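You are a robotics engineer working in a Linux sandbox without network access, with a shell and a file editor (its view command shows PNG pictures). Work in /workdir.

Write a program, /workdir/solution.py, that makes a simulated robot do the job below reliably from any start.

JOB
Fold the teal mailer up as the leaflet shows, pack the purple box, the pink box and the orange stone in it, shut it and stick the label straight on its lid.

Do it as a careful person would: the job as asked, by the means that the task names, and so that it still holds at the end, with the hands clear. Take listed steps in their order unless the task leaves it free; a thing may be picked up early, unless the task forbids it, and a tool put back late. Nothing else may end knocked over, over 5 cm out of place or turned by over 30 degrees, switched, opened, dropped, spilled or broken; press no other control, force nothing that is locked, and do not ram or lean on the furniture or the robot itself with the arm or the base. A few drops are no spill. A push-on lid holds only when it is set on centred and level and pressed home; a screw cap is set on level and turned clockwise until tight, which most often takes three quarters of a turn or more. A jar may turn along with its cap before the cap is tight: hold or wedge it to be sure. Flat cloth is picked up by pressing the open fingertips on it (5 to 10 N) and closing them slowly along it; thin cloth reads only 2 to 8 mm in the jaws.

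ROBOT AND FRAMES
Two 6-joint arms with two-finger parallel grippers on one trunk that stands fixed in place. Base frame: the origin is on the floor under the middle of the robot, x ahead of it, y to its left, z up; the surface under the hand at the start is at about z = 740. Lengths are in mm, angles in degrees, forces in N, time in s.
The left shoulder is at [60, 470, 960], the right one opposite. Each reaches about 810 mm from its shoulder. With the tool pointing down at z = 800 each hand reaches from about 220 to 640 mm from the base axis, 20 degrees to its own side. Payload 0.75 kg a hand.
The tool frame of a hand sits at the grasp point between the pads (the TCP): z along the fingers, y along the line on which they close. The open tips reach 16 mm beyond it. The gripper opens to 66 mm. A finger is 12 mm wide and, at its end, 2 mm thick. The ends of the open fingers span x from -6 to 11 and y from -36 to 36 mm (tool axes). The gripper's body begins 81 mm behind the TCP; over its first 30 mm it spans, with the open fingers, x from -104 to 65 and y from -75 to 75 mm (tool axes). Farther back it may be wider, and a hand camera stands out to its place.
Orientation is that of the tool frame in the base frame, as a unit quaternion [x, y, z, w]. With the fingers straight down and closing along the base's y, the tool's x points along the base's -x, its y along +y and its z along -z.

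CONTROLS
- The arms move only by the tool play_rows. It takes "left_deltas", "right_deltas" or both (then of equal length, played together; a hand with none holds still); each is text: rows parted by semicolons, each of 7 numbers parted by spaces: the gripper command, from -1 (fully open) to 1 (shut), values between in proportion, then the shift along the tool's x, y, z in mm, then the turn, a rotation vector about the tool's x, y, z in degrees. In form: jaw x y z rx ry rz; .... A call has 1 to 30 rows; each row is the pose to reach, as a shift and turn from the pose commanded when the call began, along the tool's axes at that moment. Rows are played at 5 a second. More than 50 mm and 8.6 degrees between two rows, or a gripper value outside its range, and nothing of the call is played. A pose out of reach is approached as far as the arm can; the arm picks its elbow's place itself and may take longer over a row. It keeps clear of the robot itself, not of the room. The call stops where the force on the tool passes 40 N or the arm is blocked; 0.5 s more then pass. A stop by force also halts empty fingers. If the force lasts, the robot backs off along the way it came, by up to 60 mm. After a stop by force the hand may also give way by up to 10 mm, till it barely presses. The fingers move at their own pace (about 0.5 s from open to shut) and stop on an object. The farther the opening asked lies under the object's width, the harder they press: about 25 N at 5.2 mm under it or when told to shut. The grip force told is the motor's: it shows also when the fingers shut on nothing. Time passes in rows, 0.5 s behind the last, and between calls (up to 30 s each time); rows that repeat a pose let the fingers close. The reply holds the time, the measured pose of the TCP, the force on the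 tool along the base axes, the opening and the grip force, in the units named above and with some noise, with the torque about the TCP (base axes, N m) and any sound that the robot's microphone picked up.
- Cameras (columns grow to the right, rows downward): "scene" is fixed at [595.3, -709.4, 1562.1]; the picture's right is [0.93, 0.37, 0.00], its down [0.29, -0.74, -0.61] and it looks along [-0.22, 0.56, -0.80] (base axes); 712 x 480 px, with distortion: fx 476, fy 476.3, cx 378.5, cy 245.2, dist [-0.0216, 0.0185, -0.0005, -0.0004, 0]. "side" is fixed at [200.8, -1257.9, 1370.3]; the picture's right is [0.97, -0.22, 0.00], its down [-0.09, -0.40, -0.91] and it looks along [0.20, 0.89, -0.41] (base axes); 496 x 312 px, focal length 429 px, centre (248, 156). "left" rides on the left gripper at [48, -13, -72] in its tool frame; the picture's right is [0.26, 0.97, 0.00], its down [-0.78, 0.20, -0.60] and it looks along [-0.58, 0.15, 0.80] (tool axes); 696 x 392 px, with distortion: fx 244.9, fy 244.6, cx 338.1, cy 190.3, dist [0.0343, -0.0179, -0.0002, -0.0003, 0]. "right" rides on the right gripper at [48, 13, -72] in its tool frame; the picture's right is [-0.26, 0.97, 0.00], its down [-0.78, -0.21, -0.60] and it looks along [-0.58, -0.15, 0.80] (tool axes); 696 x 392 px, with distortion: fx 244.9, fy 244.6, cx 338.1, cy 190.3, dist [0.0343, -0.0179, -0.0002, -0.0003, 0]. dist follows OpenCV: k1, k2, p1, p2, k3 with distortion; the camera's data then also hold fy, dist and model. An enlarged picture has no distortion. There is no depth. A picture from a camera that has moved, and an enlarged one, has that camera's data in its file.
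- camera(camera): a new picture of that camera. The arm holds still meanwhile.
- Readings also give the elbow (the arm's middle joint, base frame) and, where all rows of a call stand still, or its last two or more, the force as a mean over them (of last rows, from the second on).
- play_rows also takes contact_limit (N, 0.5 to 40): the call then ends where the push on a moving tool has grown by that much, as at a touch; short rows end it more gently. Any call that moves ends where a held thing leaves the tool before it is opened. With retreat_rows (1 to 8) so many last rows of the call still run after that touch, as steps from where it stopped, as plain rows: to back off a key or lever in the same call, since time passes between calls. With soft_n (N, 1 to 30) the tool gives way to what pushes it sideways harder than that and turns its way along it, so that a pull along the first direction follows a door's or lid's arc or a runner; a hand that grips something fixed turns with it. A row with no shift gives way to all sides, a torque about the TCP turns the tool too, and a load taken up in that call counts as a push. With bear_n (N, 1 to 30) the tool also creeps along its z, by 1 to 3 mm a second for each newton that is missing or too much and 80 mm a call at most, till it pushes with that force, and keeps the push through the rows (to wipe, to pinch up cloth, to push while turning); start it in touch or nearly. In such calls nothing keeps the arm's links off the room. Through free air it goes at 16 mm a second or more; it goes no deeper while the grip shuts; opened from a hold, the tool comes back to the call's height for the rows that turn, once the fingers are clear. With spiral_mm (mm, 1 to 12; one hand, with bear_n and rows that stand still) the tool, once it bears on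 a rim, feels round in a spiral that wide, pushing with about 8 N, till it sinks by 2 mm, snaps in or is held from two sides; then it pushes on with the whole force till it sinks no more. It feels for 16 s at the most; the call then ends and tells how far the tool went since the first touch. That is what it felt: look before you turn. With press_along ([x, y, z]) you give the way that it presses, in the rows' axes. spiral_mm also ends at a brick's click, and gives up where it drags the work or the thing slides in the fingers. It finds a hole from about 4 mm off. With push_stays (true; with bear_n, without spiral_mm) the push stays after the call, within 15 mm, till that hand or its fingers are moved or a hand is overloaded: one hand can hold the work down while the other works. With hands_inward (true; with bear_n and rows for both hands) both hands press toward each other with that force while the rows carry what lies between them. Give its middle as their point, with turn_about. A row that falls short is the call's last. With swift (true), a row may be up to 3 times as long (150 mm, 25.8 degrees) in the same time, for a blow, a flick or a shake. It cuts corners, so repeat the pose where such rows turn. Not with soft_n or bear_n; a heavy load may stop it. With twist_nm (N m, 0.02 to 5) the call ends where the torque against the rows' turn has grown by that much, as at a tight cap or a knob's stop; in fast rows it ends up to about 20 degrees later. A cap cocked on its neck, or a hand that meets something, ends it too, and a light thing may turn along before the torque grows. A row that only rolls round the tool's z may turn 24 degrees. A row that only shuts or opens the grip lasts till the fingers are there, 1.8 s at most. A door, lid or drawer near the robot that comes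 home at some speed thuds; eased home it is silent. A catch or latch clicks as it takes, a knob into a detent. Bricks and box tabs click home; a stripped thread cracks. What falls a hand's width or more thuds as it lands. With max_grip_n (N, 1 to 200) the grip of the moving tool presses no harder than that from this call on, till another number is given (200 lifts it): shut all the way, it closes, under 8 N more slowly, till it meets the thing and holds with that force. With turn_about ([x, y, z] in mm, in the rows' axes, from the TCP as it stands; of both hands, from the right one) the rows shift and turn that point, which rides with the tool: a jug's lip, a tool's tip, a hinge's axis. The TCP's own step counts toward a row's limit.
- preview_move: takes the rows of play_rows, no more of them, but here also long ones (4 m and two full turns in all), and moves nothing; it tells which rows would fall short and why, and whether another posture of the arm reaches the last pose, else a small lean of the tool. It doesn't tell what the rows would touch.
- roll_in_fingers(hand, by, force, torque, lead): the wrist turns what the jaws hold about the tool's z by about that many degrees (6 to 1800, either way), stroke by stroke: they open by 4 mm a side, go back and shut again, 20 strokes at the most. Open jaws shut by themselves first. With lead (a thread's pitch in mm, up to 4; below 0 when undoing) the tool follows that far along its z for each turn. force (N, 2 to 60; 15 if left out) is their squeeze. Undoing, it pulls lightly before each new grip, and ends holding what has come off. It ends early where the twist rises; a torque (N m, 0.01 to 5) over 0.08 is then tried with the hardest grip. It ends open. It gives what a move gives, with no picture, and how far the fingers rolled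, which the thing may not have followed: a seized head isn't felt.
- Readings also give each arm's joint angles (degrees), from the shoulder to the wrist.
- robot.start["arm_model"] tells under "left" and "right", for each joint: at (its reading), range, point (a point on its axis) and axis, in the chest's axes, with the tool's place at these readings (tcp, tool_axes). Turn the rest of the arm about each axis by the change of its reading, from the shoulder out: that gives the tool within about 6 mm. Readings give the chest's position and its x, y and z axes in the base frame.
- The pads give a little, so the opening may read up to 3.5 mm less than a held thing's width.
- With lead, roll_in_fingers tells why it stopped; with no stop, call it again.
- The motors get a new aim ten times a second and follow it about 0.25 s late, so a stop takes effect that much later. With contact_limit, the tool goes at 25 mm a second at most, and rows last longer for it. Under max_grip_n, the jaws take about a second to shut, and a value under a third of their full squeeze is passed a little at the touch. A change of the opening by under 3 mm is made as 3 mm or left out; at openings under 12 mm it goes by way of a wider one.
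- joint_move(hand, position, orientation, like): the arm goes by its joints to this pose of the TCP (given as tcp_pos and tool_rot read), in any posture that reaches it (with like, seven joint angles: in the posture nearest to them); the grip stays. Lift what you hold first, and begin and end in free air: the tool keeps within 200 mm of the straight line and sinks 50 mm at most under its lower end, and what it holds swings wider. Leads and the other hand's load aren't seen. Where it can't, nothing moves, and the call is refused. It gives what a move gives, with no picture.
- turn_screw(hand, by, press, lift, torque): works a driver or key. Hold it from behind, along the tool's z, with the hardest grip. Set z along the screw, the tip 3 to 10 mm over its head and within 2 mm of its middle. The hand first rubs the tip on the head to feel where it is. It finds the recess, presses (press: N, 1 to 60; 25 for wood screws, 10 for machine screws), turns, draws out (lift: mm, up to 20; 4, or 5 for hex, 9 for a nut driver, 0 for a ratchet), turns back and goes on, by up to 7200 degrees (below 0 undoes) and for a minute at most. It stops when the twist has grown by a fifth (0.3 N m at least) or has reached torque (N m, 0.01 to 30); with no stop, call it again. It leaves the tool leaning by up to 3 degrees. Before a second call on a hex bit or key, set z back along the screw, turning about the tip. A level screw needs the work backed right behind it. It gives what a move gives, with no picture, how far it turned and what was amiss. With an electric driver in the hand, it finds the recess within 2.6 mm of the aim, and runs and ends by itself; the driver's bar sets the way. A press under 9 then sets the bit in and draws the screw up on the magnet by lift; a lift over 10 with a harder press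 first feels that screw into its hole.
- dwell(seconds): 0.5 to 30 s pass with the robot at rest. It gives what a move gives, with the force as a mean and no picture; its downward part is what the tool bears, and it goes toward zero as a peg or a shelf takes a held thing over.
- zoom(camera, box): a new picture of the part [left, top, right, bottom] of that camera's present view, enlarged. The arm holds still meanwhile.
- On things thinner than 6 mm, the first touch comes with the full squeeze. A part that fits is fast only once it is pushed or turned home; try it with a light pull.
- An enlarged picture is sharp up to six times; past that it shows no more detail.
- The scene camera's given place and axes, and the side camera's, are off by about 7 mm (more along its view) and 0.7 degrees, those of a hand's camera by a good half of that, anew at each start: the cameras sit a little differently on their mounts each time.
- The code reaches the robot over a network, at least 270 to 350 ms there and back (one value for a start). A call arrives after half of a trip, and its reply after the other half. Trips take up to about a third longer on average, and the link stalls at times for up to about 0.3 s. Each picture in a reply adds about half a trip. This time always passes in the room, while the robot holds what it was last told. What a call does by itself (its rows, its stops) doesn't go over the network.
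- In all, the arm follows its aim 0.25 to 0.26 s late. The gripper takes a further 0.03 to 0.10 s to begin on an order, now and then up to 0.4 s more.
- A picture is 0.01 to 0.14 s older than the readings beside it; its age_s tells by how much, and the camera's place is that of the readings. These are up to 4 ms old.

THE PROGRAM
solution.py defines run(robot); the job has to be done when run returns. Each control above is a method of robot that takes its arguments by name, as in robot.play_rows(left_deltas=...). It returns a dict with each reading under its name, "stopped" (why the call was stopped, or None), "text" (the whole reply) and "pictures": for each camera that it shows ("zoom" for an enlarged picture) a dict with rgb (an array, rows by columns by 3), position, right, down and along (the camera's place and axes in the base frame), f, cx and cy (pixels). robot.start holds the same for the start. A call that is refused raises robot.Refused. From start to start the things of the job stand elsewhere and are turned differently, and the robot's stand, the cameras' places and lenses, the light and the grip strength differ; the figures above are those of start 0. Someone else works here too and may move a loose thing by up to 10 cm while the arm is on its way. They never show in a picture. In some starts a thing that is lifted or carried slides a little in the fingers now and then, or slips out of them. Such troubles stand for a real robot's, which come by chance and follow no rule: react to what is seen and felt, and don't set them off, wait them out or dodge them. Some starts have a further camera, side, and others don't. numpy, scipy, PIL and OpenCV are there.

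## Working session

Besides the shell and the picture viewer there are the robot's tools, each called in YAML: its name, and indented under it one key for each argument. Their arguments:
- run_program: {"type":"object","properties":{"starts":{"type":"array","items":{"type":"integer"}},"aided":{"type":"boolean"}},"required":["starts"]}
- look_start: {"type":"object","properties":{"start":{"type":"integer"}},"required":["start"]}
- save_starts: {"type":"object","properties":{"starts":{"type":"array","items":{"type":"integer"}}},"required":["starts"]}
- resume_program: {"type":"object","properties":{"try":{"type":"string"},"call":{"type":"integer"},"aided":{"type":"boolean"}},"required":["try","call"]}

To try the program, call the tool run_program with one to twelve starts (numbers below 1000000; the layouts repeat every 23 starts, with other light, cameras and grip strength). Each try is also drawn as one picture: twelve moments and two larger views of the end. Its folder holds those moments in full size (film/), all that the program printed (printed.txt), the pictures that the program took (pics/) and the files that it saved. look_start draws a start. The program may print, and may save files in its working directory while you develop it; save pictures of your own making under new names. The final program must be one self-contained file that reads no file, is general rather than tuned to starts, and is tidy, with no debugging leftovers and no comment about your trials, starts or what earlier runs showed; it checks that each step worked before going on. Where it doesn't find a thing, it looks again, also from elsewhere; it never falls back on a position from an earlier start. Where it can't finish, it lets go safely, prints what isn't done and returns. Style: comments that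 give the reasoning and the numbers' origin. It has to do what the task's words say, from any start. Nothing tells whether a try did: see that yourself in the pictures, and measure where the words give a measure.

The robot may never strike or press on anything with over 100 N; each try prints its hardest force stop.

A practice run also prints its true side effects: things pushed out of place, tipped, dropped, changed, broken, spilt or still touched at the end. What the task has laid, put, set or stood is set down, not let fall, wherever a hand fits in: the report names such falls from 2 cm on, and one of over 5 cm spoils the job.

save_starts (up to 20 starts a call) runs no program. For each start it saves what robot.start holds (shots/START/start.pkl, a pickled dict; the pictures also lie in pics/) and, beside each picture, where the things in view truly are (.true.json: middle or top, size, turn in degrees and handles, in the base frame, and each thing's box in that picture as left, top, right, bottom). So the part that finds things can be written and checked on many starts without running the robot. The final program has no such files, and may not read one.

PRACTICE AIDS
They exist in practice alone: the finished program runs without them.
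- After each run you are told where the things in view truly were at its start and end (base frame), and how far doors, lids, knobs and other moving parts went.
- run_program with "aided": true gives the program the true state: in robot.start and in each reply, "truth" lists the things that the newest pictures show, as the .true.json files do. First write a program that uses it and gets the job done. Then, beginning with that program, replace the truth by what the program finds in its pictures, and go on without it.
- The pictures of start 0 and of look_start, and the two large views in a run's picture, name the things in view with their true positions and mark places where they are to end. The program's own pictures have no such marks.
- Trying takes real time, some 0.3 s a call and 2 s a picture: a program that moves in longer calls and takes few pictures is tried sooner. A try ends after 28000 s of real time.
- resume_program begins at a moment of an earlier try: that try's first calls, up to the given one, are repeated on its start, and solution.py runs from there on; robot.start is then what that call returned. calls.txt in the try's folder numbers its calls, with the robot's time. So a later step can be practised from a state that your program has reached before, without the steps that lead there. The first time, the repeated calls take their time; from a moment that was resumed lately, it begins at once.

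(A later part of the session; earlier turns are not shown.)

```bash
cd /workdir && cat src/a_base.py
```

```text
import itertools
import re
from functools import partial

import cv2
import numpy as np
from scipy.optimize import least_squares
from scipy.spatial import ConvexHull
from scipy.spatial.transform import Rotation

TABLE = 740.0
SIDES = ("left", "right")
UP = np.array([0.0, 0.0, 1.0])
SHUT, OPEN = 1.0, -1.0


class Trouble(Exception):
    """A step has not worked."""


# ---------------------------------------------------------------- geometry

def vec(*v):
    return np.array(v, float)


def unit(v):
    v = np.asarray(v, float)
    return v / (np.linalg.norm(v) + 1e-12)


def cross(a, b):
    return np.array([a[1] * b[2] - a[2] * b[1], a[2] * b[0] - a[0] * b[2], a[0] * b[1] - a[1] * b[0]])


def sind(a):
    return np.sin(np.radians(a))


def cosd(a):
    return np.cos(np.radians(a))


def wrap(a, period=360.0):
    return (a + period / 2) % period - period / 2


def turned(v):
    """Rotation matrix of a rotation vector in degrees."""
    return cv2.Rodrigues(np.radians(np.asarray(v, float)))[0]


def turn_of(R):
    """Rotation vector, in degrees, of a rotation matrix."""
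    return Rotation.from_matrix(R).as_rotvec(degrees=True)


def about_z(a):
    return turned([0, 0, a])


def nearest_rotation(M):
    u, _, v = np.linalg.svd(M)
    return u @ v


def tool_axes(z, y):
    """Tool orientation with the fingers along z that close as nearly along y as they can."""
    z = unit(z)
    y = unit(np.asarray(y, float) - z * np.dot(y, z))
    return np.column_stack([cross(y, z), y, z])


def jaw_for(opening):
    return float(np.clip(1 - opening / 33.0, -1, 1))


# ---------------------------------------------------------------- arms

TIP = vec(2.3, 0, 16)            # the middle of the fingertips' ends in the tool frame
JOINTS = [0, 1, 3, 4, 5, 6]      # of the seven angles that are read, the third is a dummy

# What lies between the motors' readings and the true hand, and how large it may be (one sigma):
# joint zeros, play taken up by the load, play taken up by the last motion, the arm's foot
# (shift, turn), and the camera's seat on the hand (shift, turn).
ZERO, LOAD_PLAY, MOVE_PLAY, FOOT, SEAT = slice(0, 6), slice(6, 12), slice(12, 18), slice(18, 24), slice(24, 30)
ERROR_SIGMA = vec(1.5, 1.5, 1.5, 2.5, 3, 3, 0.01, 0.01, 0.01, 0.4, 0.4, 0.4, 0.3, 0.1, 0.1, 0.2, 0.2, 0.2,
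                  10, 10, 10, 0.3, 0.3, 0.5, 4, 4, 4, 0.4, 0.4, 0.4)


# How hard each joint pushes per radian that it is held off its command (N m), from the force readings.
STIFFNESS = vec(60, 270, 260, 20, 70, 20)
# A joint comes to rest this many degrees off its command: SAG for each N m of the arm's weight on it, and
# FRICTION, with 0.06 more for each N m, against its last motion. Fitted to readings after free moves.
SAG = vec(0, 0.134, 0.135, 0.7, 0.4, 0)
FRICTION = vec(0.11, 0.3, 0.25, 0.13, 0.22, 0.17)


def other_side(side):
    return SIDES[side == "left"]


class Arm:
    """One arm's kinematics, its calibration, and what was last commanded and read."""

    def __init__(self, side, start):
        self.side = side
        self.sign = 1 if side == "left" else -1
        model = start["arm_model"][side]
        chest = np.array(start["chest position"], float)
        self.home = np.array(model["at"], float)[JOINTS]
        self.points = np.array(model["point"], float)[JOINTS] + chest
        self.axes = np.array([unit(a) for a in np.array(model["axis"], float)[JOINTS]])
        self.limits = np.array(model["range"], float)[JOINTS] + [3, -3]
        self.home_tcp = np.array(model["tcp"], float) + chest
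        self.home_axes = nearest_rotation(np.array(model["tool_axes"], float).T)
        self.error = np.zeros(30)
        self.way = np.zeros(6)                   # the direction in which each joint last moved
        self.extra_lead = np.zeros((2, 6))       # learnt on top of sag and friction, moving down and moving up
        self.stops = []                          # postures in which the arm was stopped short, to be shunned
        self.q = self.home.copy()
        self.take(start)
        self.command = (self.tcp, self.tcp_axes)
        self.q_command = self.q.copy()
        self.q_aim = self.q.copy()
        self.jaw = jaw_for(self.opening)
        self.lens = vec(48.2, -12.8 * self.sign, -72.3)      # the hand camera in the tool frame
        self.lens_axes = nearest_rotation(np.array([[0.2564, -0.7758, -0.5765], [0.9665, 0.2058, 0.153], [0, -0.5965, 0.8026]]))
        if side == "right":
            self.lens_axes = np.diag([1, -1, 1]) @ self.lens_axes @ np.diag([-1, 1, 1])

    def chain(self, q):
        """TCP, tool axes, and each joint's point and axis."""
        R, t = np.eye(3), np.zeros(3)
        points, axes = np.empty((6, 3)), np.empty((6, 3))
        for i in range(6):
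            points[i], axes[i] = R @ self.points[i] + t, R @ self.axes[i]
            R = R @ turned(self.axes[i] * (q[i] - self.home[i]))
            t = points[i] - R @ self.points[i]
        return R @ self.home_tcp + t, R @ self.home_axes, points, axes

    def load_signs(self, q):
        """Which way the hand's weight pushes each joint (a soft sign of its torque)."""
        tcp, R, points, axes = self.chain(q)
        centre = tcp - 110 * R[:, 2] - 10 * R[:, 0]
        return np.tanh((np.cross(centre - points, -UP) * axes).sum(1) / 12)

    def lead(self, q, way):
        """How far the command has to lie beyond the joint angles q, for joints that move this way."""
        tcp, R, points, axes = self.chain(q)
        # Upper arm, forearm and hand: the last joint that carries each, its weight in N, and its middle.
        parts = ((1, 8, (points[1] + points[2]) / 2), (2, 8, (points[2] + points[4]) / 2), (5, 10, tcp - R @ vec(10, 0, 110)))
        torque = sum((np.cross(middle - points, -UP) * axes).sum(1) * weight / 1000 * (np.arange(6) <= last) for last, weight, middle in parts)
        return way * (FRICTION + 0.06 * np.abs(torque)) - SAG * torque + np.where(way > 0, self.extra_lead[1], self.extra_lead[0])

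    def true_pose(self, q, error=None, way=None, load=None):
        e = self.error if error is None else error
        way = self.way if way is None else way
        load = self.load_signs(q) if load is None else load
        tcp, R = self.chain(q + e[ZERO] + e[LOAD_PLAY] * load - e[MOVE_PLAY] * way)[:2]
        foot = turned(e[FOOT][3:])
        return self.points[0] + foot @ (tcp - self.points[0]) + e[FOOT][:3], foot @ R

    def solve(self, tcp, R, q):
        """Joint angles near q at which the readings would give this pose, and the miss in mm."""
        q = np.array(q, float)
        for _ in range(40):
            t, Q, points, axes = self.chain(q)
            miss = np.r_[tcp - t, 200 * cv2.Rodrigues(R @ Q.T)[0].ravel()]
            if np.abs(miss).max() < 0.05:
                break
            J = np.vstack([np.cross(axes, t - points).T, 200 * axes.T])
            step = np.degrees(np.linalg.solve(J.T @ J + 20 * np.eye(6), J.T @ miss))
            before, q = q, np.clip(q + step * min(1, 20 / np.abs(step).max()), *self.limits.T)
            if np.abs(q - before).max() < 0.002:
                break
        return q, float(np.linalg.norm(miss))

    def solve_true(self, tcp, R, q):
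        """Readings near q at which the hand truly has this pose."""
        e = self.error
        foot = turned(e[FOOT][3:])
        tcp = self.points[0] + foot.T @ (tcp - e[FOOT][:3] - self.points[0])
        q, miss = self.solve(tcp, foot.T @ R, q + e[ZERO])
        return q - e[ZERO] - e[LOAD_PLAY] * self.load_signs(q), miss

    def take(self, reply):
        side = self.side
        self.tcp = np.array(reply[side + "_tcp_pos"], float)
        self.tcp_axes = Rotation.from_quat(reply[side + "_tool_rot"]).as_matrix()
        self.force = np.array(reply[side + "_ft_force"], float)
        self.opening = float(reply[side + "_opening"])
        # The pose is read more finely than the joint angles are.
        q = self.solve(self.tcp, self.tcp_axes, np.array(reply[side + "_joint angles"], float)[JOINTS])[0]
        self.way = np.clip(self.way + (q - self.q) / 0.3 * (np.abs(q - self.q) > 0.06), -1, 1)
        self.q = q

    def camera_pose(self, q, error=None, way=None, load=None):
        seat = (self.error if error is None else error)[SEAT]
        tcp, R = self.true_pose(q, error, way, load)
        return tcp + R @ (self.lens + seat[:3]), R @ turned(seat[3:]) @ self.lens_axes

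    def tip(self):
        """Where the point between the fingertips truly is, and the tool's axes."""
        tcp, R = self.true_pose(self.q)
        return tcp + R @ TIP, R

    def aim(self):
        """Where the fingertips were last sent."""
        tcp, R = self.true_pose(self.q_aim, way=np.zeros(6))
        return tcp + R @ TIP, R

    def posture(self, tip, R, q=None):
        return self.solve_true(tip - R @ TIP, R, self.q if q is None else q)

    def postures(self, stations):
        """Joint angles for many stations at once, in closed form, and the room (mm) left to the arm's limits.

        The shoulder, elbow and wrist bend in one upright plane, and the wrist's three axes meet in a point."""
        tcp, R0, (_, shoulder, elbow, _, wrist, _), _ = self.chain(vec(0, 0, 90, 0, 0, 0))
        a, b = np.linalg.norm(elbow - shoulder), np.linalg.norm(wrist - elbow)
        crook = np.arctan2(*(elbow - shoulder)[::2])
        R = np.array([s[1] for s in stations])
        x, y, h = (np.array([s[0] for s in stations]) - R @ (TIP + R0.T @ (tcp - wrist)) - self.error[FOOT][:3] - shoulder).T
        span = np.sqrt(x * x + y * y + h * h)
        bend = np.arccos(np.clip((span ** 2 - a * a - b * b) / (2 * a * b), -1, 1))
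        heading, upper = np.arctan2(y, x), np.arctan2(np.hypot(x, y), h) - np.arctan2(b * np.sin(bend), a + b * np.cos(bend))
        forearm = Rotation.from_euler("ZY", np.c_[heading, upper + bend - np.pi / 2])
        hand = (forearm.inv() * Rotation.from_matrix(R @ R0.T)).as_euler("XYX")
        mirror = vec(-self.sign, 1, 1, -self.sign, 1, -self.sign)
        q = np.degrees(np.c_[heading, upper - crook, bend + crook, hand]) * mirror - self.error[ZERO]
        # A degree at a joint counts as 3 mm. The wrist must stay bent, or its two rolling joints would spin.
        room = 3 * np.minimum(np.minimum(q - self.limits[:, 0], self.limits[:, 1] - q)[:, [0, 1, 3, 4, 5]].min(1), q[:, 4] - 10)
        return q, np.minimum(room, np.minimum(a + b - 4 - span, span - 170))

    def pushing(self, station, force):
        """The station to aim at so that the tips, held back at this one, push with the force."""
        q = self.posture(*station[:2], self.q_aim)[0]
        tcp, R, points, axes = self.chain(q)
        bend = np.degrees(np.cross(axes, tcp + R @ TIP - points) @ force / 1000 / STIFFNESS)
        tcp, R = self.true_pose(np.clip(q + bend, *(self.limits + [3, -3]).T), way=np.zeros(6))
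        return (tcp + R @ TIP, R) + tuple(station[2:])


class Rig:
    """The robot, moved in true fingertip poses."""

    def __init__(self, robot):
        self.robot = robot
        self.arms = {side: Arm(side, robot.start) for side in SIDES}
        self.reply = robot.start
        self.load = None         # what a hand is carrying, as a solid about its fingertips
        self.clicks = 0

    def call(self, name, **arguments):
        self.reply = getattr(self.robot, name)(**arguments)
        if "left_tcp_pos" in self.reply:
            for arm in self.arms.values():
                arm.take(self.reply)
        self.clicks += str(self.reply.get("heard")).count("click")
        return self.reply

    def joint_path(self, arm, stations, step, turn, glide):
        """Joint angles and jaw, row by row, through stations (tip, axes[, jaw]) on straight lines.

        The jaw takes its new value as the hand sets out for a station, or glides to it on the way."""
        (tip, R), q, jaw, rows = arm.aim(), arm.q_aim, arm.jaw, []
        for station in stations:
            goal, Q = np.asarray(station[0], float), station[1]
            before, jaw = jaw, station[2] if len(station) > 2 else jaw
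            swing, spread = turn_of(R.T @ Q), (jaw - before) * glide
            n = max(1, int(np.ceil(max(np.linalg.norm(goal - tip) / step, np.linalg.norm(swing) / turn, 33 * abs(spread) / step) - 0.01)))
            for f in np.arange(1, n + 1) / n:
                q, miss = arm.posture(tip + (goal - tip) * f, R @ turned(swing * f), q)
                if miss > 6:
                    raise Trouble(f"the {arm.side} hand cannot reach {np.round(goal)}")
                rows.append((q, jaw - spread * (1 - f)))
            tip, R = goal, Q
        return rows

    def go(self, side, stations, step=30.0, turn=6.0, settle=False, glide=False, **options):
        """Lead a hand's fingertips through stations."""
        self.play(side, self.joint_path(self.arms[side], stations, step, turn, glide), settle, **options)

    def anchor(self, side):
        """Rows count from the last command, which no reading tells. In free air a move by the joints sets it anew."""
        arm = self.arms[side]
        tcp, R = arm.command
        like = np.zeros(7)
        like[JOINTS] = arm.q_command
        try:
            self.call("joint_move", hand=side, position=tcp.tolist(), orientation=Rotation.from_matrix(R).as_quat().tolist(), like=like.tolist())
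        except self.robot.Refused:
            pass

    def play(self, side, path, settle=False, from_reading=False, free=True, **options):
        """Play a joint path, leading each joint by what its friction will cost. In free air that lead is learnt on."""
        arm, commands = self.arms[side], []
        last = arm.q - arm.error[MOVE_PLAY] * arm.way if from_reading else arm.q_aim
        lead, way, run = arm.q_command - last, np.zeros(6), np.zeros(6)
        for q, jaw in path:
            change = q - last
            moving = np.abs(change) > 0.06
            run = np.where(moving, np.where(np.sign(change) == way, run, 0) + np.abs(change), run)
            way = np.where(moving, np.sign(change), way)
            last = np.where(moving, q, last)
            lead = np.where(moving, arm.lead(q, way) + arm.error[MOVE_PLAY] * way, lead)
            commands.append((q, last + lead, jaw))
        self.send(arm, commands, options)
        if free:
            way *= run > 1.5
            surprise = np.clip(arm.q_command - arm.q - arm.lead(arm.q, way), -0.5, 0.5)
            arm.extra_lead += 0.12 * surprise * np.array([way < 0, way > 0])
        if settle and np.linalg.norm(arm.tip()[0] - arm.aim()[0]) > 1.2:
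            self.play(side, path[-1:], from_reading=True)

    @staticmethod
    def within_limits(arm, commands):
        """Rows as (aim, command, jaw, TCP, axes), split where a step would pass 50 mm or 8.6 degrees."""
        rows = [(arm.q_aim, arm.q_command, arm.jaw, *arm.command)]
        for aim, command, jaw in commands:
            old_aim, old, _, old_tcp, old_R = rows[-1]
            tcp, R = arm.chain(command)[:2]
            swing = turn_of(old_R.T @ R)
            parts = int(np.ceil(max(1, np.linalg.norm(tcp - old_tcp) / 44, np.linalg.norm(swing) / 7.6)))
            rows += [(old_aim + f * (aim - old_aim), old + f * (command - old), jaw, old_tcp + f * (tcp - old_tcp), old_R @ turned(f * swing))
                     for f in np.arange(1, parts + 1) / parts]
        return rows[1:]

    def send(self, arm, commands, options):
        """Play rows of (aim, command, jaw), 30 at a call."""
        other = self.arms[other_side(arm.side)]
        resting = (other.q_aim, other.q_command, other.jaw)
        while commands:
            rows, (tcp, R) = self.within_limits(arm, commands), arm.command
            text = "; ".join(" ".join(f"{v:.3f}" for v in np.r_[jaw, R.T @ (p - tcp), turn_of(R.T @ Q)]) for _, _, jaw, p, Q in rows[:30])
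            arm.q_aim, arm.q_command, arm.jaw, *arm.command = rows[:30][-1]
            reply = self.call("play_rows", **{arm.side + "_deltas": text}, **options)
            short = [each for each in self.arms.values() if reply["stopped"] or f"{each.side} hand out of reach" in reply["text"]]
            for each in short:
                # The robot has set its command back to where the tool was, and the arm has sagged from there.
                each.q_aim, each.q_command = each.q.copy(), each.q + each.lead(each.q, np.zeros(6))
                each.command = each.chain(each.q_command)[:2]
                self.anchor(each.side)
            # Card that slides between half-open jaws counts as a lost load. That is no reason to stop.
            slipped = re.search(r"stopped in row (\d+)[^:]*: the held thing left", reply["text"])
            if short and (self.load or not slipped):
                arm.stops.append(arm.q)
                raise Trouble(f"the {arm.side} arm stopped short: {reply['stopped'] or 'out of reach'}")
            if slipped:
                self.send(other, [resting], {})
            commands = [row[:3] for row in rows[min(int(slipped[1]), len(rows) - 1) if slipped else 30:]]
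```

```bash
cd /workdir && cat src/e_survey.py src/g_carry.py
```

```text
# ---------------------------------------------------------------- getting to know the scene

def finger_mask(arm, view):
    """Where a hand's fingers may show in its picture, with 12 pixels to spare for the camera's seat."""
    mask, finger = np.zeros(view.card.shape, np.uint8), FINGER.points + (0, arm.opening / 2, 0)
    for s in (1, -1):
        pixels = view.project(finger * (1, s, 1) + TIP, arm.lens, arm.lens_axes)
        cv2.fillConvexPoly(mask, cv2.convexHull(np.clip(pixels, -3000, 3000).astype(np.int32)), 1)
    return cv2.dilate(mask, np.ones((25, 25), np.uint8)) > 0


class Surveyor(Hands):
    def __init__(self, robot):
        super().__init__(robot)
        self.white = {}          # how grey looks to each hand camera
        self.table = None        # its near right and far left corner

    def look(self, camera):
        view = View(self.call("camera", camera=camera)["pictures"][camera], self.white.get(camera, 1.0))
        if camera in SIDES:
            arm = self.arms[camera]
            view.readings = camera, arm.q.copy(), arm.way.copy()
            view.p, view.R = arm.camera_pose(arm.q)
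            view.fingers = finger_mask(arm, view)
        return view

    def peer_ways(self, side, target, distance, slant):
        """Ways to look at a spot from so many degrees off the vertical. It shows in the part of the picture that the open fingers leave free."""
        arm = self.arms[side]
        out = unit((target - arm.points[0]) * (1, 1, 0))
        for lean, roll, more in itertools.product((-10, 0, 15, 30, 45), range(-180, 180, 20), (0, 60, 120)):
            R = tool_axes(out * sind(lean) - UP * cosd(lean), cross(UP, out)) @ about_z(roll)
            sight = R @ arm.lens_axes @ vec(0, -sind(15), cosd(15))
            cost = abs(np.degrees(np.arccos(-sight[2])) - slant) / 2 + slant * abs(roll) / 400 + more / 6
            yield cost, [(target - (distance + more) * sight + R @ (TIP - arm.lens), R, OPEN)]

    def peer(self, side, target, distance, slant=0):
        self.travel(side, *self.choose(side, self.peer_ways(side, target, distance, slant), self.around(side), "look"))
        return self.look(side)

    def overlook(self, distance):
        """Pictures of the whole table from above."""
        views = []
        for side in SIDES:
            self.park(other_side(side))
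            views += [self.peer(side, vec(x, y * self.arms[side].sign, TABLE), distance) for x, y in ((350, 420), (520, 370), (520, 130), (330, 130))]
        self.park(side)
        return views

    def take_stock(self, views):
        """Note where the things stand. Returns the names of those that these views do not show."""
        for side in SIDES:
            own = [view for view in views if view.readings[0] == side]
            for view in own:
                view.p, view.R = self.arms[side].camera_pose(view.readings[1], way=view.readings[2])
            self.white[side] = grey_of(own, self.mailer)
            for view in own:
                view.balance(self.white[side])
        self.table = find_table(views, self.mailer)
        found = {name: find_goods(views, name, self.table) for name in GOODS}
        found["label"] = max((find_label(view, self.table) for view in views), key=lambda f: f[1])
        found["leaflet"] = find_leaflet(views)
        self.things.update({name: thing for name, (thing, score) in found.items() if score > FOUND})
        if "label" in self.things:
            self.things["feeder"] = feeder_of(self.things["label"])
        return [name for name in (*GOODS, "label") if name not in self.things]

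    def calibrate_arm(self, side, sightings, seats):
        """Look at the flat blank from postures like those of the work, and fit the arm's errors to what is seen."""
        arm, views, misfit = self.arms[side], [], []
        middle = self.mailer.at(0, 20, 0)
        out = unit((middle - arm.points[0]) * (1, 1, 0))
        across = cross(UP, out) * arm.sign
        # How far short of the blank's middle and how high the fingertips are, their lean out and across, and their roll.
        for short, height, lean, slant, roll in ((90, 230, 5, 0, 0), (60, 150, 15, -20, 40), (60, 110, 35, -25, 0), (20, 110, 35, 25, 10),
                                                 (50, 120, 10, 30, -50), (40, 100, 25, 0, -100), (100, 90, 0, 0, 50)):
            R = tool_axes(out * np.tan(np.radians(lean)) + across * np.tan(np.radians(slant)) - UP, cross(UP, out)) @ about_z(arm.sign * roll)
            ways = [(abs(more), [(middle - out * (short + more) + UP * height, R, OPEN)]) for more in range(-60, 200, 20)]
            stations = self.best(side, ways, self.around(side), 40)[1]
            if stations:
                self.travel(side, stations[0])
                views.append(self.look(side))
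                self.sight(arm, views[-1], sightings)
                if len(views) >= 3:
                    seats[side] = camera_seat(arm, views)
                self.mailer, misfit = calibrate(self.arms, self.mailer, sightings, seats)
        self.park(side)
        # The error model explains sightings of a blank that lay still to about one sigma.
        if sum(s.side == side for s in sightings) < max(5, len(views) - 1) or max(misfit) > 3:
            raise Trouble(f"the {side} hand's pictures of the blank do not agree")

    def sight(self, arm, view, sightings):
        """Work out from the flat blank's outline where this picture was taken."""
        wide = sum(s.side == arm.side for s in sightings) < 3
        tries = [self.mailer] + ([find_blank([view])[0]] if wide else [])
        fits = [(fit_mailer(m, [view], {}, (12, 4), (40, 28, 20, 14, 8, 5, 3, 3) if wide else (20, 14, 8, 5, 3, 3)), m) for m in tries]
        (_, poses, fit), placed = max(fits, key=lambda f: f[0][2]["good"])
        if fit["good"] >= 60 and fit["share"] > 0.6:
            sightings.append(Sighting(arm, placed, poses[0], fit["information"]))

    def survey(self):
        """Find everything roughly, so as to keep clear of it; calibrate the arms on the blank; then find it exactly."""
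        for side in SIDES:
            self.anchor(side)
        views = self.overlook(480)
        self.mailer = find_blank(views)[0]
        self.take_stock(views)
        sightings, seats = [], {}
        for side in SIDES:
            self.calibrate_arm(side, sightings, seats)
        self.things = {}
        missing = self.take_stock(views)
        for distance in (400, 540):
            missing = missing and self.take_stock(self.overlook(distance))
        if missing:
            raise Trouble(f"the {missing[0]} is nowhere to be seen")

    def locate(self, *creases, sides=SIDES):
        """Find the mailer again with these hands' cameras. Any angle is allowed for the named creases."""
        for distance, slant in ((340, 45), (380, 25), (460, 0)):
            views = [self.peer(side, self.mailer.at(0, 30, 30), distance, slant) for side in sides]
            for mailer in (self.mailer, None):
                mailer, fit = match_mailer(mailer or search_mailer(self.mailer, views), views, creases)
                if fit["share"] > 0.6 and fit["good"] > 50:
                    self.mailer = mailer
                    return
        raise Trouble("the mailer is not to be seen in the shape that it should have")


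# ---------------------------------------------------------------- holding and moving the mailer

TAG_OF = {"left": "L", "right": "R"}
PIVOT = vec(0, 55, 0)        # the middle of the flat blank


def carried(station, name, before, after):
    """The station of a hand that holds this panel, once the mailer has moved or folded."""
    (R, t), (Q, u) = before.frames()[name], after.frames()[name]
    return u + Q @ R.T @ (station[0] - t), Q @ R.T @ station[1], SHUT


def pinch_ways(mailer, name):
    """Ways to take an upright panel from above, 18 mm under its top edge, with the pads in its plane."""
    Q = mailer.frames()[name][0]
    normal, down = Q[:, 2], -Q @ PANELS[name][2]
    spots = [(x, -92) for x in (-60, -28, 28, 60)] if name == "front" else [(TAGS[name[-1]] * 122, 80)]
    for spot, slant, roll in itertools.product(spots, (0, -15, 15, -30, 30), (0, 180)):
        station = (mailer.on(name, *spot), turned(normal * slant) @ tool_axes(down, normal) @ about_z(roll), jaw_for(40))
        yield abs(slant) / 8, [backed(station, 55), station]


def wall_ways(mailer, tag):
    """Ways to take a finished side wall from above."""
    s = TAGS[tag]
    for along, slant, roll in itertools.product((-10, -25), (16, 8, 24), (0, 180)):
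        station = (mailer.at(s * 90, along, 36), leaning(s * mailer.axes[:, 0], 0, s * slant, roll), jaw_for(40))
        yield abs(slant - 16) / 4 + abs(along) / 10, [backed(station, 55), station]


def handles(mailer):
    """What the mailer can be pulled along by: the panels that the hand touches there, and the ways to take hold."""
    if mailer.angles["lid"] > 45:
        return []
    walls = [(side_panels(tag), wall_ways(mailer, tag)) for tag in mailer.locked()]
    return walls or [([name], pinch_ways(mailer, name)) for name in ("front", "back ear L", "back ear R") if mailer.angles[name] > 55]


def routes(start, goal):
    """Ways to slide the mailer, shortest first: straight, or by way of a spot where it turns. Yields the mailer at every 15 mm."""
    first, last, turn = start.at(*PIVOT)[:2], goal.at(*PIVOT)[:2], wrap(goal.yaw - start.yaw)
    found = []
    for swing in (turn, turn - 360 * np.sign(turn)):
        found.append([(*first, 0), (*last, swing)])
        for x, y, early, late in itertools.product(range(380, 540, 30), range(-120, 300, 30), (0, 0.3), (1, 0.7)):
            found.append([(*first, 0), (x, y, early * swing), (x, y, late * swing), (*last, swing)])

    def lengths(corners):
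        return np.linalg.norm(np.diff(corners, axis=0) * (1, 1, 3), axis=1)      # a degree moves the blank's rim by some 3 mm

    for corners in sorted(found, key=lambda corners: lengths(corners).sum()):
        marks = np.r_[0, np.cumsum(lengths(corners) + 1e-6)]
        places = np.column_stack([np.interp(np.linspace(0, marks[-1], int(marks[-1] / 15) + 2), marks, c) for c in np.transpose(corners)])
        yield [start.copy(x=x - dx, y=y - dy, yaw=start.yaw + swing) for x, y, swing in places for dx, dy, _ in [about_z(start.yaw + swing) @ PIVOT]]


class Mover(Porter):
    def take_hold(self, side, above, station, thickest=6):
        """Pinch card. One layer reads about 2 mm in the jaws, a finished side wall 9."""
        self.travel(side, above)
        self.go(side, [station], step=15, settle=True)
        self.go(side, [station[:2] + (SHUT,)] * 4, max_grip_n=200)
        if not 1.0 < self.arms[side].opening < thickest:
            raise Trouble(f"the {side} hand has not got hold of the card")

    def bear_down(self, side, force):
        """The arms give 4 mm for each newton sideways, so a hand holds the mailer by pressing it on the table."""
        arm = self.arms[side]
        self.go(side, [arm.pushing(arm.tip() + (arm.jaw,), -force * UP)], step=5, free=False)

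    def let_go(self, side, distance=55, opening=40):
        station = self.arms[side].tip() + (SHUT,)
        self.go(side, [station] + [backed(station, 0, jaw_for(opening))] * 2 + [backed(station, distance, jaw_for(opening))], step=20)

    def press(self, side, stations, force=-15 * UP):
        above, station = stations
        self.travel(side, above)
        self.go(side, [raised(station, 8)])
        self.go(side, [station, self.arms[side].pushing(station, force)], step=4, free=False)

    def lift_off(self, side):
        tip, R = self.arms[side].tip()
        self.go(side, [(tip, R), (tip + UP * 80, R)], free=False)

    def leeway(self, mailer):
        """How far the mailer stays from what must not be moved, and from tipping off the table."""
        points = card_points(mailer)
        fixed = [thing.solid.distance(points).min() for name, thing in self.things.items() if name not in GOODS]
        return min(plate_distance(points), self.on_table(mailer.at(0, 30, 0)) - 50, *fixed)

    def route(self, goal):
        ends = min(self.leeway(self.mailer), self.leeway(goal)) - 3
        for wanted in (min(25, ends), min(10, ends)):
            for route in routes(self.mailer, goal):
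                if all(self.leeway(mailer) > wanted for mailer in some(route, 7) + route):
                    return route
        raise Trouble("there is no room to move the mailer")

    def plan_leg(self, side, route):
        """The hold with which this hand gets the mailer farthest along the route."""
        start, ways = route[0], []
        for touched, holds in handles(start):
            for cost, (above, grip) in self.rank(side, holds, self.around(side, [*touched, *GOODS], others=[]), 20):
                path = [(mailer.at(*start.local(grip[0])), about_z(mailer.yaw - start.yaw) @ grip[1], SHUT) for mailer in route[1:]]
                ways += [(cost + 8 * (len(path) - end) + 30 * (end < len(path)), [above, grip] + path[:end]) for end in range(1, len(path) + 1)]
        cost, stations = self.best(side, ways, self.around(side, [*PANELS, *GOODS], others=[]))
        return cost, side, stations

    def carry(self, goal):
        """Slide the mailer to the goal, changing hands as often as the wrists need."""
        for _ in range(6):
            route = self.route(goal)
            _, side, stations = cheapest(self.plan_leg(side, route) for side in SIDES)
            if stations is None:
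                raise Trouble("the hands get no hold of the mailer")
            self.clear(np.vstack([card_points(mailer) for mailer in route]))
            above, grip, *path = stations
            self.approach(side, stations)
            self.take_hold(side, above, grip, 12)
            self.go(side, [raised(station[:2], 6) for station in [grip] + path] + path[-1:], step=15, turn=5, free=False)
            self.mailer = route[len(path)]
            self.let_go(side)
            self.locate()
            if np.hypot(goal.x - self.mailer.x, goal.y - self.mailer.y) + 3 * abs(wrap(goal.yaw - self.mailer.yaw)) < 20:
                return
        raise Trouble("the mailer does not get to where it is wanted")

    def better_place(self, plan, cost):
        """A place where the plan costs so much less than here that the move is worth it, or None."""
        places = []
        for x, y, yaw in itertools.product((355, 380, 405, 430), range(-90, 240, 30), (-78, -90, -102)):
            place = self.mailer.copy(x=x, y=y, yaw=yaw)
            leeway = self.leeway(place)
            if leeway > 10 and self.on_table(card_points(place, ["floor"])) > 5:
                # Off the middle, the farther arm reaches best when the lid is turned a little its way.
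                places.append((abs(x - WORKPLACE.x) / 5 + abs(y - WORKPLACE.y) / 12 + abs(yaw + 90 + y / 15) / 1.2 + max(0, 60 - leeway) / 3, place))
        found = []
        for prior, place in sorted(places, key=lambda p: p[0]):
            total = prior + plan(place)[0]
            if np.isfinite(total):
                found.append((total, place))
            if len(found) >= 8:
                break
        total, place = cheapest(found)[:2]
        return place if total + 15 < cost else None

    def staged(self, plan, purpose, easy=1000):
        """A plan's outcome, less its cost. Unless it is easy where the mailer lies, the mailer is first slid to a better place."""
        found = plan(self.mailer)
        goal = self.better_place(plan, found[0]) if found[0] > easy and handles(self.mailer) else None
        if goal:
            self.carry(goal)
            found = plan(self.mailer)
        if np.isinf(found[0]):
            raise Trouble(f"the hands have no room to {purpose}")
        return found[1:]
```

```bash
cd /workdir && cat src/d_shape.py src/i_lid.py
```

```text
# ---------------------------------------------------------------- keeping the hands clear

class Solid:
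    """A convex body, given as rings of four corners each."""

    def __init__(self, rings):
        rings = np.array(rings, float)
        self.planes = np.unique(ConvexHull(rings.reshape(-1, 3)).equations.round(4), axis=0)
        edges = [(r[k], r[k - 1]) for r in rings for k in range(4)] + [(a[k], b[k]) for a, b in zip(rings, rings[1:]) for k in range(4)]
        self.points = np.unique(np.vstack([np.linspace(a, b, int(np.linalg.norm(b - a) / 22) + 2) for a, b in edges]).round(2), axis=0)

    def distance(self, points):
        return (points @ self.planes[:, :3].T + self.planes[:, 3]).max(1)


def block(middle, axes, size):
    return Solid([[middle + axes @ (vec(a, b, c) * size / 2) for a, b in ((-1, -1), (1, -1), (1, 1), (-1, 1))] for c in (-1, 1)])


class Thing:
    """A block that stands level: its middle, the heading of its first side, and its size."""

    def __init__(self, middle, yaw, size):
        self.middle, self.yaw, self.size = np.array(middle, float), yaw, np.array(size, float)
        self.axes = about_z(yaw)
        self.solid = block(self.middle, self.axes, self.size)

    def gap(self, points):
        """How near the points come, seen from above."""
        return (np.abs((points - self.middle) @ self.axes) - self.size / 2)[:, :2].max(1).min()


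def hand_part(*sections):
    """From rectangular sections: depth behind the fingertips, x from, x to, y from, y to."""
    return Solid([[(x0, y0, -d), (x1, y0, -d), (x1, y1, -d), (x0, y1, -d)] for d, x0, x1, y0, y1 in sections])


# Measured on pictures of the gripper; the origin is the point between the fingertips' ends.
FINGER = hand_part((0, -4.8, 4.9, 0, 2.2), (30, -16, 14, 0, 14), (65, -28, 28, 0, 25), (90, -28, 28, 0, 25))
PALM = (hand_part((88, -32, 28, -75, 75), (125, -32, 28, -75, 75)),       # rail
        hand_part((125, -37, 33, -35, 35), (245, -37, 33, -35, 35)),      # motor and wrist
        hand_part((86, 28, 64, -26, 26), (122, 28, 64, -26, 26)),         # the camera in use
        hand_part((100, -114, -32, -26, 26), (165, -114, -32, -26, 26)))  # the stalk opposite
PALM_POINTS = np.vstack([part.points for part in PALM])


def hand_points(station):
    """Points on the palm and on the fingers of a hand at this station."""
    tip, R, jaw = station
    finger = FINGER.points + (0, 16.5 * (1 - jaw), 0)
    return PALM_POINTS @ R.T + tip, np.vstack([finger, finger * (1, -1, 1)]) @ R.T + tip


def hand_distance(station, points, fingers=True):
    """How near the points come to the hand, or to its palm alone."""
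    tip, R, jaw = station
    local = (points - tip) @ R
    local = local[(np.abs(local - (-25, 0, -120)) < (140, 125, 175)).all(1)]
    if not len(local):
        return 50.0
    parts = [part.distance(local).min() for part in PALM]
    if fingers:
        parts.append(FINGER.distance(np.c_[local[:, 0], np.abs(local[:, 1]) - 16.5 * (1 - jaw), local[:, 2]]).min())
    return min(parts)


def hands_apart(a, b):
    """The gap between two hands at these stations, less 4 mm as their shapes are only sampled."""
    return min(hand_distance(a, np.vstack(hand_points(b))), hand_distance(b, np.vstack(hand_points(a)))) - 4


def plate_distance(points):
    """The plate that carries the arms ends at x = 175 and is 833 high."""
    return np.maximum(points[:, 0] - 175, points[:, 2] - 833).min()


# The robot refuses poses in which one of these balls (x, y, z from the fingertips, radius) would meet a plate
# 10 mm shorter and 4 mm lower. Fitted to the answers of preview_move, to within 6 mm.
BALLS = np.array([(0, s * y, z, r) for y, z, r in ((34, -17, 25), (35, -63, 44), (54, -105, 41)) for s in (1, -1)]
                 + [(50, 0, -120, 39), (-102, 15, -130, 26), (-102, -15, -130, 26)], float)


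def plate_room(tip, R):
    beyond = (BALLS[:, :3] @ R.T + tip)[:, ::2] - (165, 829)
    return (np.linalg.norm(np.maximum(beyond, 0), axis=1) - BALLS[:, 3]).min()


class Surroundings:
    """What a hand has to keep clear of: the table, the robot's own plate, things, card that stands up, the other hand."""

    def __init__(self, things, mailers, touched=(), others=(), load=None):
        self.things, self.others, self.load = things, others, load
        card = np.unique(np.vstack([card_points(m, [name for name in PANELS if name not in touched or name == "floor"]) for m in mailers]).round(1), axis=0)
        self.points = np.vstack([card[card[:, 2] > TABLE + 8]] + [thing.points for thing in things])

    def clearance(self, station):
        palm, fingers = hand_points(station)
        hand = np.vstack([palm, fingers])
        gaps = [palm[:, 2].min() - TABLE - CARD, plate_distance(hand), plate_room(*station[:2]), hand_distance(station, self.points)]
        gaps += [thing.distance(hand).min() for thing in self.things]
        gaps += [hands_apart(station, other) for other in self.others]
        if self.load:
            tip, R = station[:2]
            gaps += [self.load.distance((self.points - tip) @ R).min(), plate_distance(self.load.points @ R.T + tip)]
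            gaps += [thing.distance(self.load.points @ R.T + tip).min() for thing in self.things]
        return min(gaps)


def some(stations, count=5):
    """The station of approach, and a few of the rest from the first to the last."""
    return stations[:1] + [stations[k] for k in np.unique(np.linspace(1, len(stations) - 1, count).round().astype(int)) if len(stations) > 1]


def cheapest(plans):
    """Of plans that begin with their cost."""
    return min(plans, key=lambda plan: plan[0], default=(np.inf, None, None, None))


def leaning(out, lean, slant=0.0, roll=0.0):
    """Tool axes: the fingers down and closing along out, the wrist leaning towards out, then slanted round it."""
    return turned(out * slant) @ tool_axes(-UP * cosd(lean) - out * sind(lean), out) @ about_z(roll)


def low_corner(R, width=2.2):
    """How far a fingertip's lowest corner lies under its middle."""
    return 5 * abs(R[2, 0]) + width * abs(R[2, 1])


def backed(station, distance, jaw=None):
    """The station drawn back along the fingers."""
    return station[0] - distance * station[1][:, 2], station[1], station[2] if jaw is None else jaw


def raised(station, height):
    return (station[0] + UP * height,) + tuple(station[1:])


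class Hands(Rig):
    """The robot, choosing among ways to hold its hands and finding paths between them.

    A station is the place of the fingertips, the tool's axes and the jaw. A way is a cost and a list of stations."""

    def __init__(self, robot):
        super().__init__(robot)
        self.mailer = None
        self.things = {}         # what else stands on the table, by name

    def station(self, side):
        return self.arms[side].aim() + (self.arms[side].jaw,)

    def around(self, side, touched=(), mailers=None, others=None):
        others = [self.station(other_side(side))] if others is None else others
        things = [thing.solid for name, thing in self.things.items() if name not in touched]
        return Surroundings(things, mailers or [self.mailer or Mailer(400, 0, -90)], touched, others, self.load)

    def rank(self, side, ways, around, count=1, wanted=20):
        """The cheapest ways, once tight reach and a clearance of less than wanted (mm) are charged for."""
        arm, reached, found = self.arms[side], [], []
        for cost, stations in ways:
            q, room = arm.postures(stations)
            # Between stations that are near each other the hand goes straight, so no joint may swing round.
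            near = np.linalg.norm(np.diff([s[0] for s in stations], axis=0), axis=1) < 90
            if room.min() > 0 and np.abs(np.diff(q, axis=0))[near].max(initial=0) < 100:
                cost += 50 * sum(np.abs(q - stop).max(1).min() < 8 for stop in arm.stops)
                reached.append((cost + max(0, 30 - room.min()) ** 2 / 30 + np.abs(q[:, 5]).max() / 60, len(reached), stations, q))
        for cost, _, stations, q in sorted(reached):
            if len(found) >= count and cost >= found[count - 1][0]:
                break
            gap = wanted
            for station, angles in zip(some(stations), some(list(q))):
                if gap > 3:
                    # The robot shuns its plate by its own readings, which are a little off.
                    tcp, R = arm.chain(angles)[:2]
                    gap = min(gap, around.clearance(station), plate_room(tcp + R @ TIP, R) - 3)
            if gap > 3:
                found = sorted(found + [(cost + (wanted - gap) ** 2 / 6, stations)], key=lambda f: f[0])
        return found[:count]

    def best(self, side, ways, around, wanted=20):
        return (self.rank(side, ways, around, 1, wanted) or [(np.inf, None)])[0]

    def choose(self, side, ways, around, purpose):
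        stations = self.best(side, ways, around)[1]
        if stations is None:
            raise Trouble(f"the {side} hand has no room to {purpose}")
        return stations

    def either(self, ways, touched, mailer=None, wanted=20):
        """The cost, the hand and the stations of the cheapest way that either hand has alone."""
        ways = list(ways)
        plans = {side: self.best(side, ways, self.around(side, touched, [mailer or self.mailer], []), wanted) for side in SIDES}
        return cheapest((cost, side, stations) for side, (cost, stations) in plans.items())

    def pair(self, side, ways, touched, helps, held, mailers):
        """The cost, the hand and its stations, and the other hand's, which stays at the end of its way to help.

        Loose goods are left out of account, as they can be put aside."""
        works = self.rank(side, ways, self.around(side, [*touched, *GOODS], mailers[:1], []), 20)
        holds = self.rank(other_side(side), helps, self.around(other_side(side), [*held, *GOODS], mailers, []), 300) if works else []
        found = (np.inf, side, None, None)
        for (cost, work), (more, hold) in itertools.product(works, holds):
            gap = 20
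            for a, b in itertools.product(some(work)[::-1], hold[::-1]) if cost + more < found[0] else ():
                gap = min(gap, hands_apart(a, b))
                if gap <= 3:
                    break
            else:
                found = cheapest([found, (cost + more + (20 - gap) ** 2 / 6, side, work, hold)])
        return found

    def travel(self, side, goal, settle=False):
        """Go from one free place to another by the joints, over whatever stands between."""
        arm, around, start = self.arms[side], self.around(side), self.station(side)
        enough = min(25, around.clearance(start) - 2, around.clearance(goal) - 2)
        paths = []
        for height in (0, 40, 80, 130, 190, 250):
            ends = []
            for tip, R, jaw in (start, goal):
                above = [(tip + UP * height + unit((arm.points[1] - tip) * (1, 1, 0)) * back, R, jaw) for back in range(0, height + 1, 20)]
                ends.append(above[np.argmax(np.minimum(arm.postures(above)[1], 3))])
            q = arm.postures([start] + ends + [goal])[0]
            rows = []
            for a, b, jaw in zip(q, q[1:], (start[2], goal[2], goal[2])):
                count = int(np.ceil(np.abs((b - a) / (3, 3, 4, 7, 6, 7)).max() + 1e-6))
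                rows += [(a + (b - a) * f, jaw) for f in np.arange(1, count + 1) / count]
            poses = [arm.true_pose(q, way=np.zeros(6)) + (jaw,) for q, jaw in rows[::2]]
            paths.append((min(around.clearance((tcp + R @ TIP, R, jaw)) for tcp, R, jaw in poses), rows))
            if paths[-1][0] >= enough:
                break
        rows = max(paths, key=lambda path: path[0])[1]
        rows[-1] = (arm.posture(*goal[:2], rows[-1][0])[0], goal[2])
        self.play(side, rows, settle)

    def rest(self, side):
        """The hand's station beside the work, high and out of the way."""
        return vec(300, 400 * self.arms[side].sign, 1000), tool_axes(-UP, vec(0, 1, 0)), OPEN

    def park(self, side):
        if np.linalg.norm(self.station(side)[0] - self.rest(side)[0]) > 5:
            self.travel(side, self.rest(side))

    def approach(self, side, stations):
        """Bring a hand to the first of its stations, after sending the other aside if that one is near any."""
        other = self.station(other_side(side))
        if min(np.linalg.norm(other[0] - s[0]) for s in stations) < 330:
            self.park(other_side(side))
        self.travel(side, stations[0])


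# ---------------------------------------------------------------- packing and shutting

# The three do not fit side by side with room for fingers, so the long box goes across the other two.
# All stay clear of the walls, where the lid's wings and flap come down.
# name: X and Y in the mailer, the height of what it lies on, the turn of its long side.
BERTHS = {"orange stone": (-28, 4, CARD, 90), "pink box": (37, 4, CARD, 90), "purple box": (3, 4, CARD + 18, 0)}
CLOSED = {"lid": 91, "flap": 89}


def berth_of(mailer, name):
    x, y, z, turn = BERTHS[name]
    return Thing(mailer.at(x, y, z + GOODS[name][2] / 2), mailer.yaw + turn, GOODS[name])


def lid_ways(mailer, tag):
    """Ways to take the upright lid from above, just under the flap's crease."""
    Q = mailer.frames()["lid"][0]
    for x, slant, roll in itertools.product((20, 45), (0, 15, 30), (0, 180)):
        R = turned(Q[:, 2] * slant * -TAGS[tag]) @ tool_axes(-Q[:, 1], Q[:, 2]) @ about_z(roll)
        station = (mailer.on("lid", TAGS[tag] * x, 200), R, jaw_for(40))
        yield slant / 8 + x / 10, [backed(station, 85), station]


def wing_ways(mailer, tag):
    """Ways to push a wing round with the shut fingers, from behind the upright lid."""
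    s, name = TAGS[tag], "wing " + tag
    for lean, slant, roll in itertools.product((25, 40), (15, 30, 45), range(0, 360, 45)):
        arc = [touching(mailer.folded({name: a}), name, (s * 120, 176), leaning(-mailer.axes[:, 1], np.interp(a, [0, 100], [5, lean]), -s * slant, roll))
               for a in np.linspace(mailer.angles[name] - 20, peak_of(name), 16)]
        yield 0, [raised(arc[0], 50)] + arc


def steady_ways(mailer, tag):
    """Ways to press the box on the table by the outer edge of a side wall."""
    s = TAGS[tag]
    for lean, roll in itertools.product((20, 30, 40), (0, 180)):
        station = (mailer.at(s * 91, -10, 62.5), leaning(s * mailer.axes[:, 0], lean, 0, roll), SHUT)
        yield abs(lean - 30) / 5, [raised(station, 50), station]


def flap_ways(mailer, tag):
    """Ways to pinch the flap and bend it forward. The lid is left where it stands."""
    Q = mailer.frames()["flap"][0]
    for x, slant, roll, peak in itertools.product((10, 30), (0, 15, 30), (0, 180), (100, 90, 80)):
        R = turned(Q[:, 2] * slant * -TAGS[tag]) @ tool_axes(-Q[:, 1], Q[:, 2]) @ about_z(roll)
        grip = (mailer.on("flap", TAGS[tag] * x, 228), R, jaw_for(40))
        arc = [carried(grip, "flap", mailer, mailer.folded({"flap": a})) for a in np.linspace(mailer.angles["flap"], peak, 9)[1:]]
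        yield slant / 8 + (100 - peak), [backed(grip, 60), grip] + arc


def shut_ways(mailer, tag):
    """The near finger bends the flap down and in, so that it passes inside the front wall; the far one takes the lid home."""
    s, rear = TAGS[tag], mailer.axes[:, 1]
    for x, slant, roll in itertools.product((10, 30), (0, 15, 30), (0, 180)):
        def tips(lid, flap):
            shape = mailer.folded({"lid": lid, "flap": flap})
            return shape.on("flap", s * x, np.interp(lid, [15, 50, 64, 73], [252, 244, 243, 233]), -CARD / 2), shape.on("lid", s * x, 181, -CARD / 2)

        def station(near, far):
            across = unit(far - near)
            R = turned(across * s * slant) @ tool_axes(cross(across, mailer.axes[:, 0]), across) @ about_z(roll)
            return (near + far) / 2 - R[:, 2] * 5 * sind(slant), R, jaw_for(np.linalg.norm(far - near))

        span = 66 * unit(rear + 0.3 * UP)
        stations = [station(tips(*a)[0], tips(*a)[0] + span) for a in ((0, mailer.angles["flap"] - 12), (4, 60), (14, 75), (28, 88), (40, 98))]
        stations += [station(*tips(*a)) for a in ((48, 108), (50, 118), (58, 118), (66, 114), (73, 104))]
        stations += [station(tips(lid, 90)[1] - opening * (rear * cosd(lean) + UP * sind(lean)), tips(lid, 90)[1])
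                     for lid, opening, lean in ((81, 44, 12), (90, 50, 8))]
        yield slant / 8, [raised(stations[0], 35)] + stations


class Closer(Folder):
    def plan_packing(self, mailer):
        """The cost of packing the goods, each with the hand on whose side it lies. It is higher if one has to be moved first."""
        total, packed = 0, []
        for name in BERTHS:
            berth, side = berth_of(mailer, name), side_of(self.things[name])
            ways = list(carry_ways(self.things[name], berth, mailer))
            around = self.around(side, GOODS, [mailer], [])
            around.things += packed
            cost = self.best(side, ways, around, 10)[0]
            if np.isinf(cost):
                cost = 60 + self.best(side, [(cost, stations[2:]) for cost, stations in ways], around, 10)[0]
            total, packed = total + cost, packed + [berth.solid]
        return total

    def pack(self, name):
        """Lay one of the goods in its berth, and see that it is there."""
        berth = berth_of(self.mailer, name)
        self.spot(name)
        if self.plan_shift(name, berth)[2] is None:
            self.put_aside(name, card_points(self.mailer), berth)
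        self.shift(name, berth)
        self.locate()
        self.spot(name)
        corners = np.abs(self.mailer.local(self.things[name].solid.points) - (0, 2, 0))
        if corners[:, 0].max() > 76 or corners[:, 1].max() > 54:
            raise Trouble(f"the {name} does not lie where it should")

    def plan_wing(self, mailer, side):
        name = "wing " + TAG_OF[side]
        return self.pair(side, wing_ways(mailer, TAG_OF[side]), [name], lid_ways(mailer, TAG_OF[other_side(side)]), ["lid", "flap"], swung(mailer, name))

    def fold_wing(self, side):
        """One hand holds the lid while the other folds a wing."""
        name, holder = "wing " + TAG_OF[side], other_side(side)
        _, work, hold = self.staged(lambda mailer: self.plan_wing(mailer, side), f"fold the {name}")
        self.approach(side, work)
        self.take_hold(holder, *hold)
        self.bear_down(holder, 4)
        self.push_round(side, name, work, self.mailer.angles[name] - 20)
        self.mailer = self.mailer.folded({name: rest_of(name)})
        self.let_go(holder, 85)
        self.locate(name)
        if self.mailer.angles[name] < 84:
            raise Trouble(f"the {name} has not stayed in")

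    def plan_lid(self, mailer, ways):
        """One hand works on the lid while the other presses the box down."""
        return cheapest(self.pair(side, ways(mailer, TAG_OF[side]), branch("lid"), steady_ways(mailer, tag), side_panels(tag) + ["wing " + tag], [mailer])
                        for side, tag in zip(SIDES, "RL"))

    def steadied(self, ways, purpose):
        side, work, hold = self.staged(lambda mailer: self.plan_lid(mailer, ways), purpose)
        self.approach(side, work)
        self.press(other_side(side), hold)
        return side, work

    def fold_flap(self):
        side, (above, grip, *arc) = self.steadied(flap_ways, "fold the flap")
        self.take_hold(side, above, grip)
        self.go(side, arc, turn=5, free=False)
        self.go(side, arc[-2:3:-1], turn=5, free=False)
        self.let_go(side)
        self.mailer = self.mailer.folded({"flap": rest_after(self.mailer.angles["flap"] + np.linalg.norm(turn_of(arc[-1][1] @ grip[1].T)))})
        self.lift_off(other_side(side))
        self.locate("flap")
        if self.mailer.angles["flap"] < 30:
            raise Trouble("the flap has not stayed bent")

    def shut(self):
        side, (_, *path) = self.steadied(shut_ways, "shut the lid")
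        self.go(side, path[:1], step=15)
        for part in (path[1:7], path[7:9], path[9:10], path[10:11], path[11:]):
            self.go(side, part, step=5, turn=3, glide=True, free=False)
        self.go(side, [self.arms[side].pushing(path[-1], -8 * UP)], step=4, free=False)
        self.go(side, [path[-1], raised(path[-1], 70)], step=10, free=False)
        self.mailer = self.mailer.folded(CLOSED)
        self.lift_off(other_side(side))
        self.see_shut()

    def see_shut(self):
        """Unless its flap is in, the lid springs half way open."""
        self.locate("lid")
        if self.mailer.angles["lid"] < 75:
            raise Trouble("the lid has not stayed shut")
        self.mailer = self.mailer.folded(CLOSED)
```

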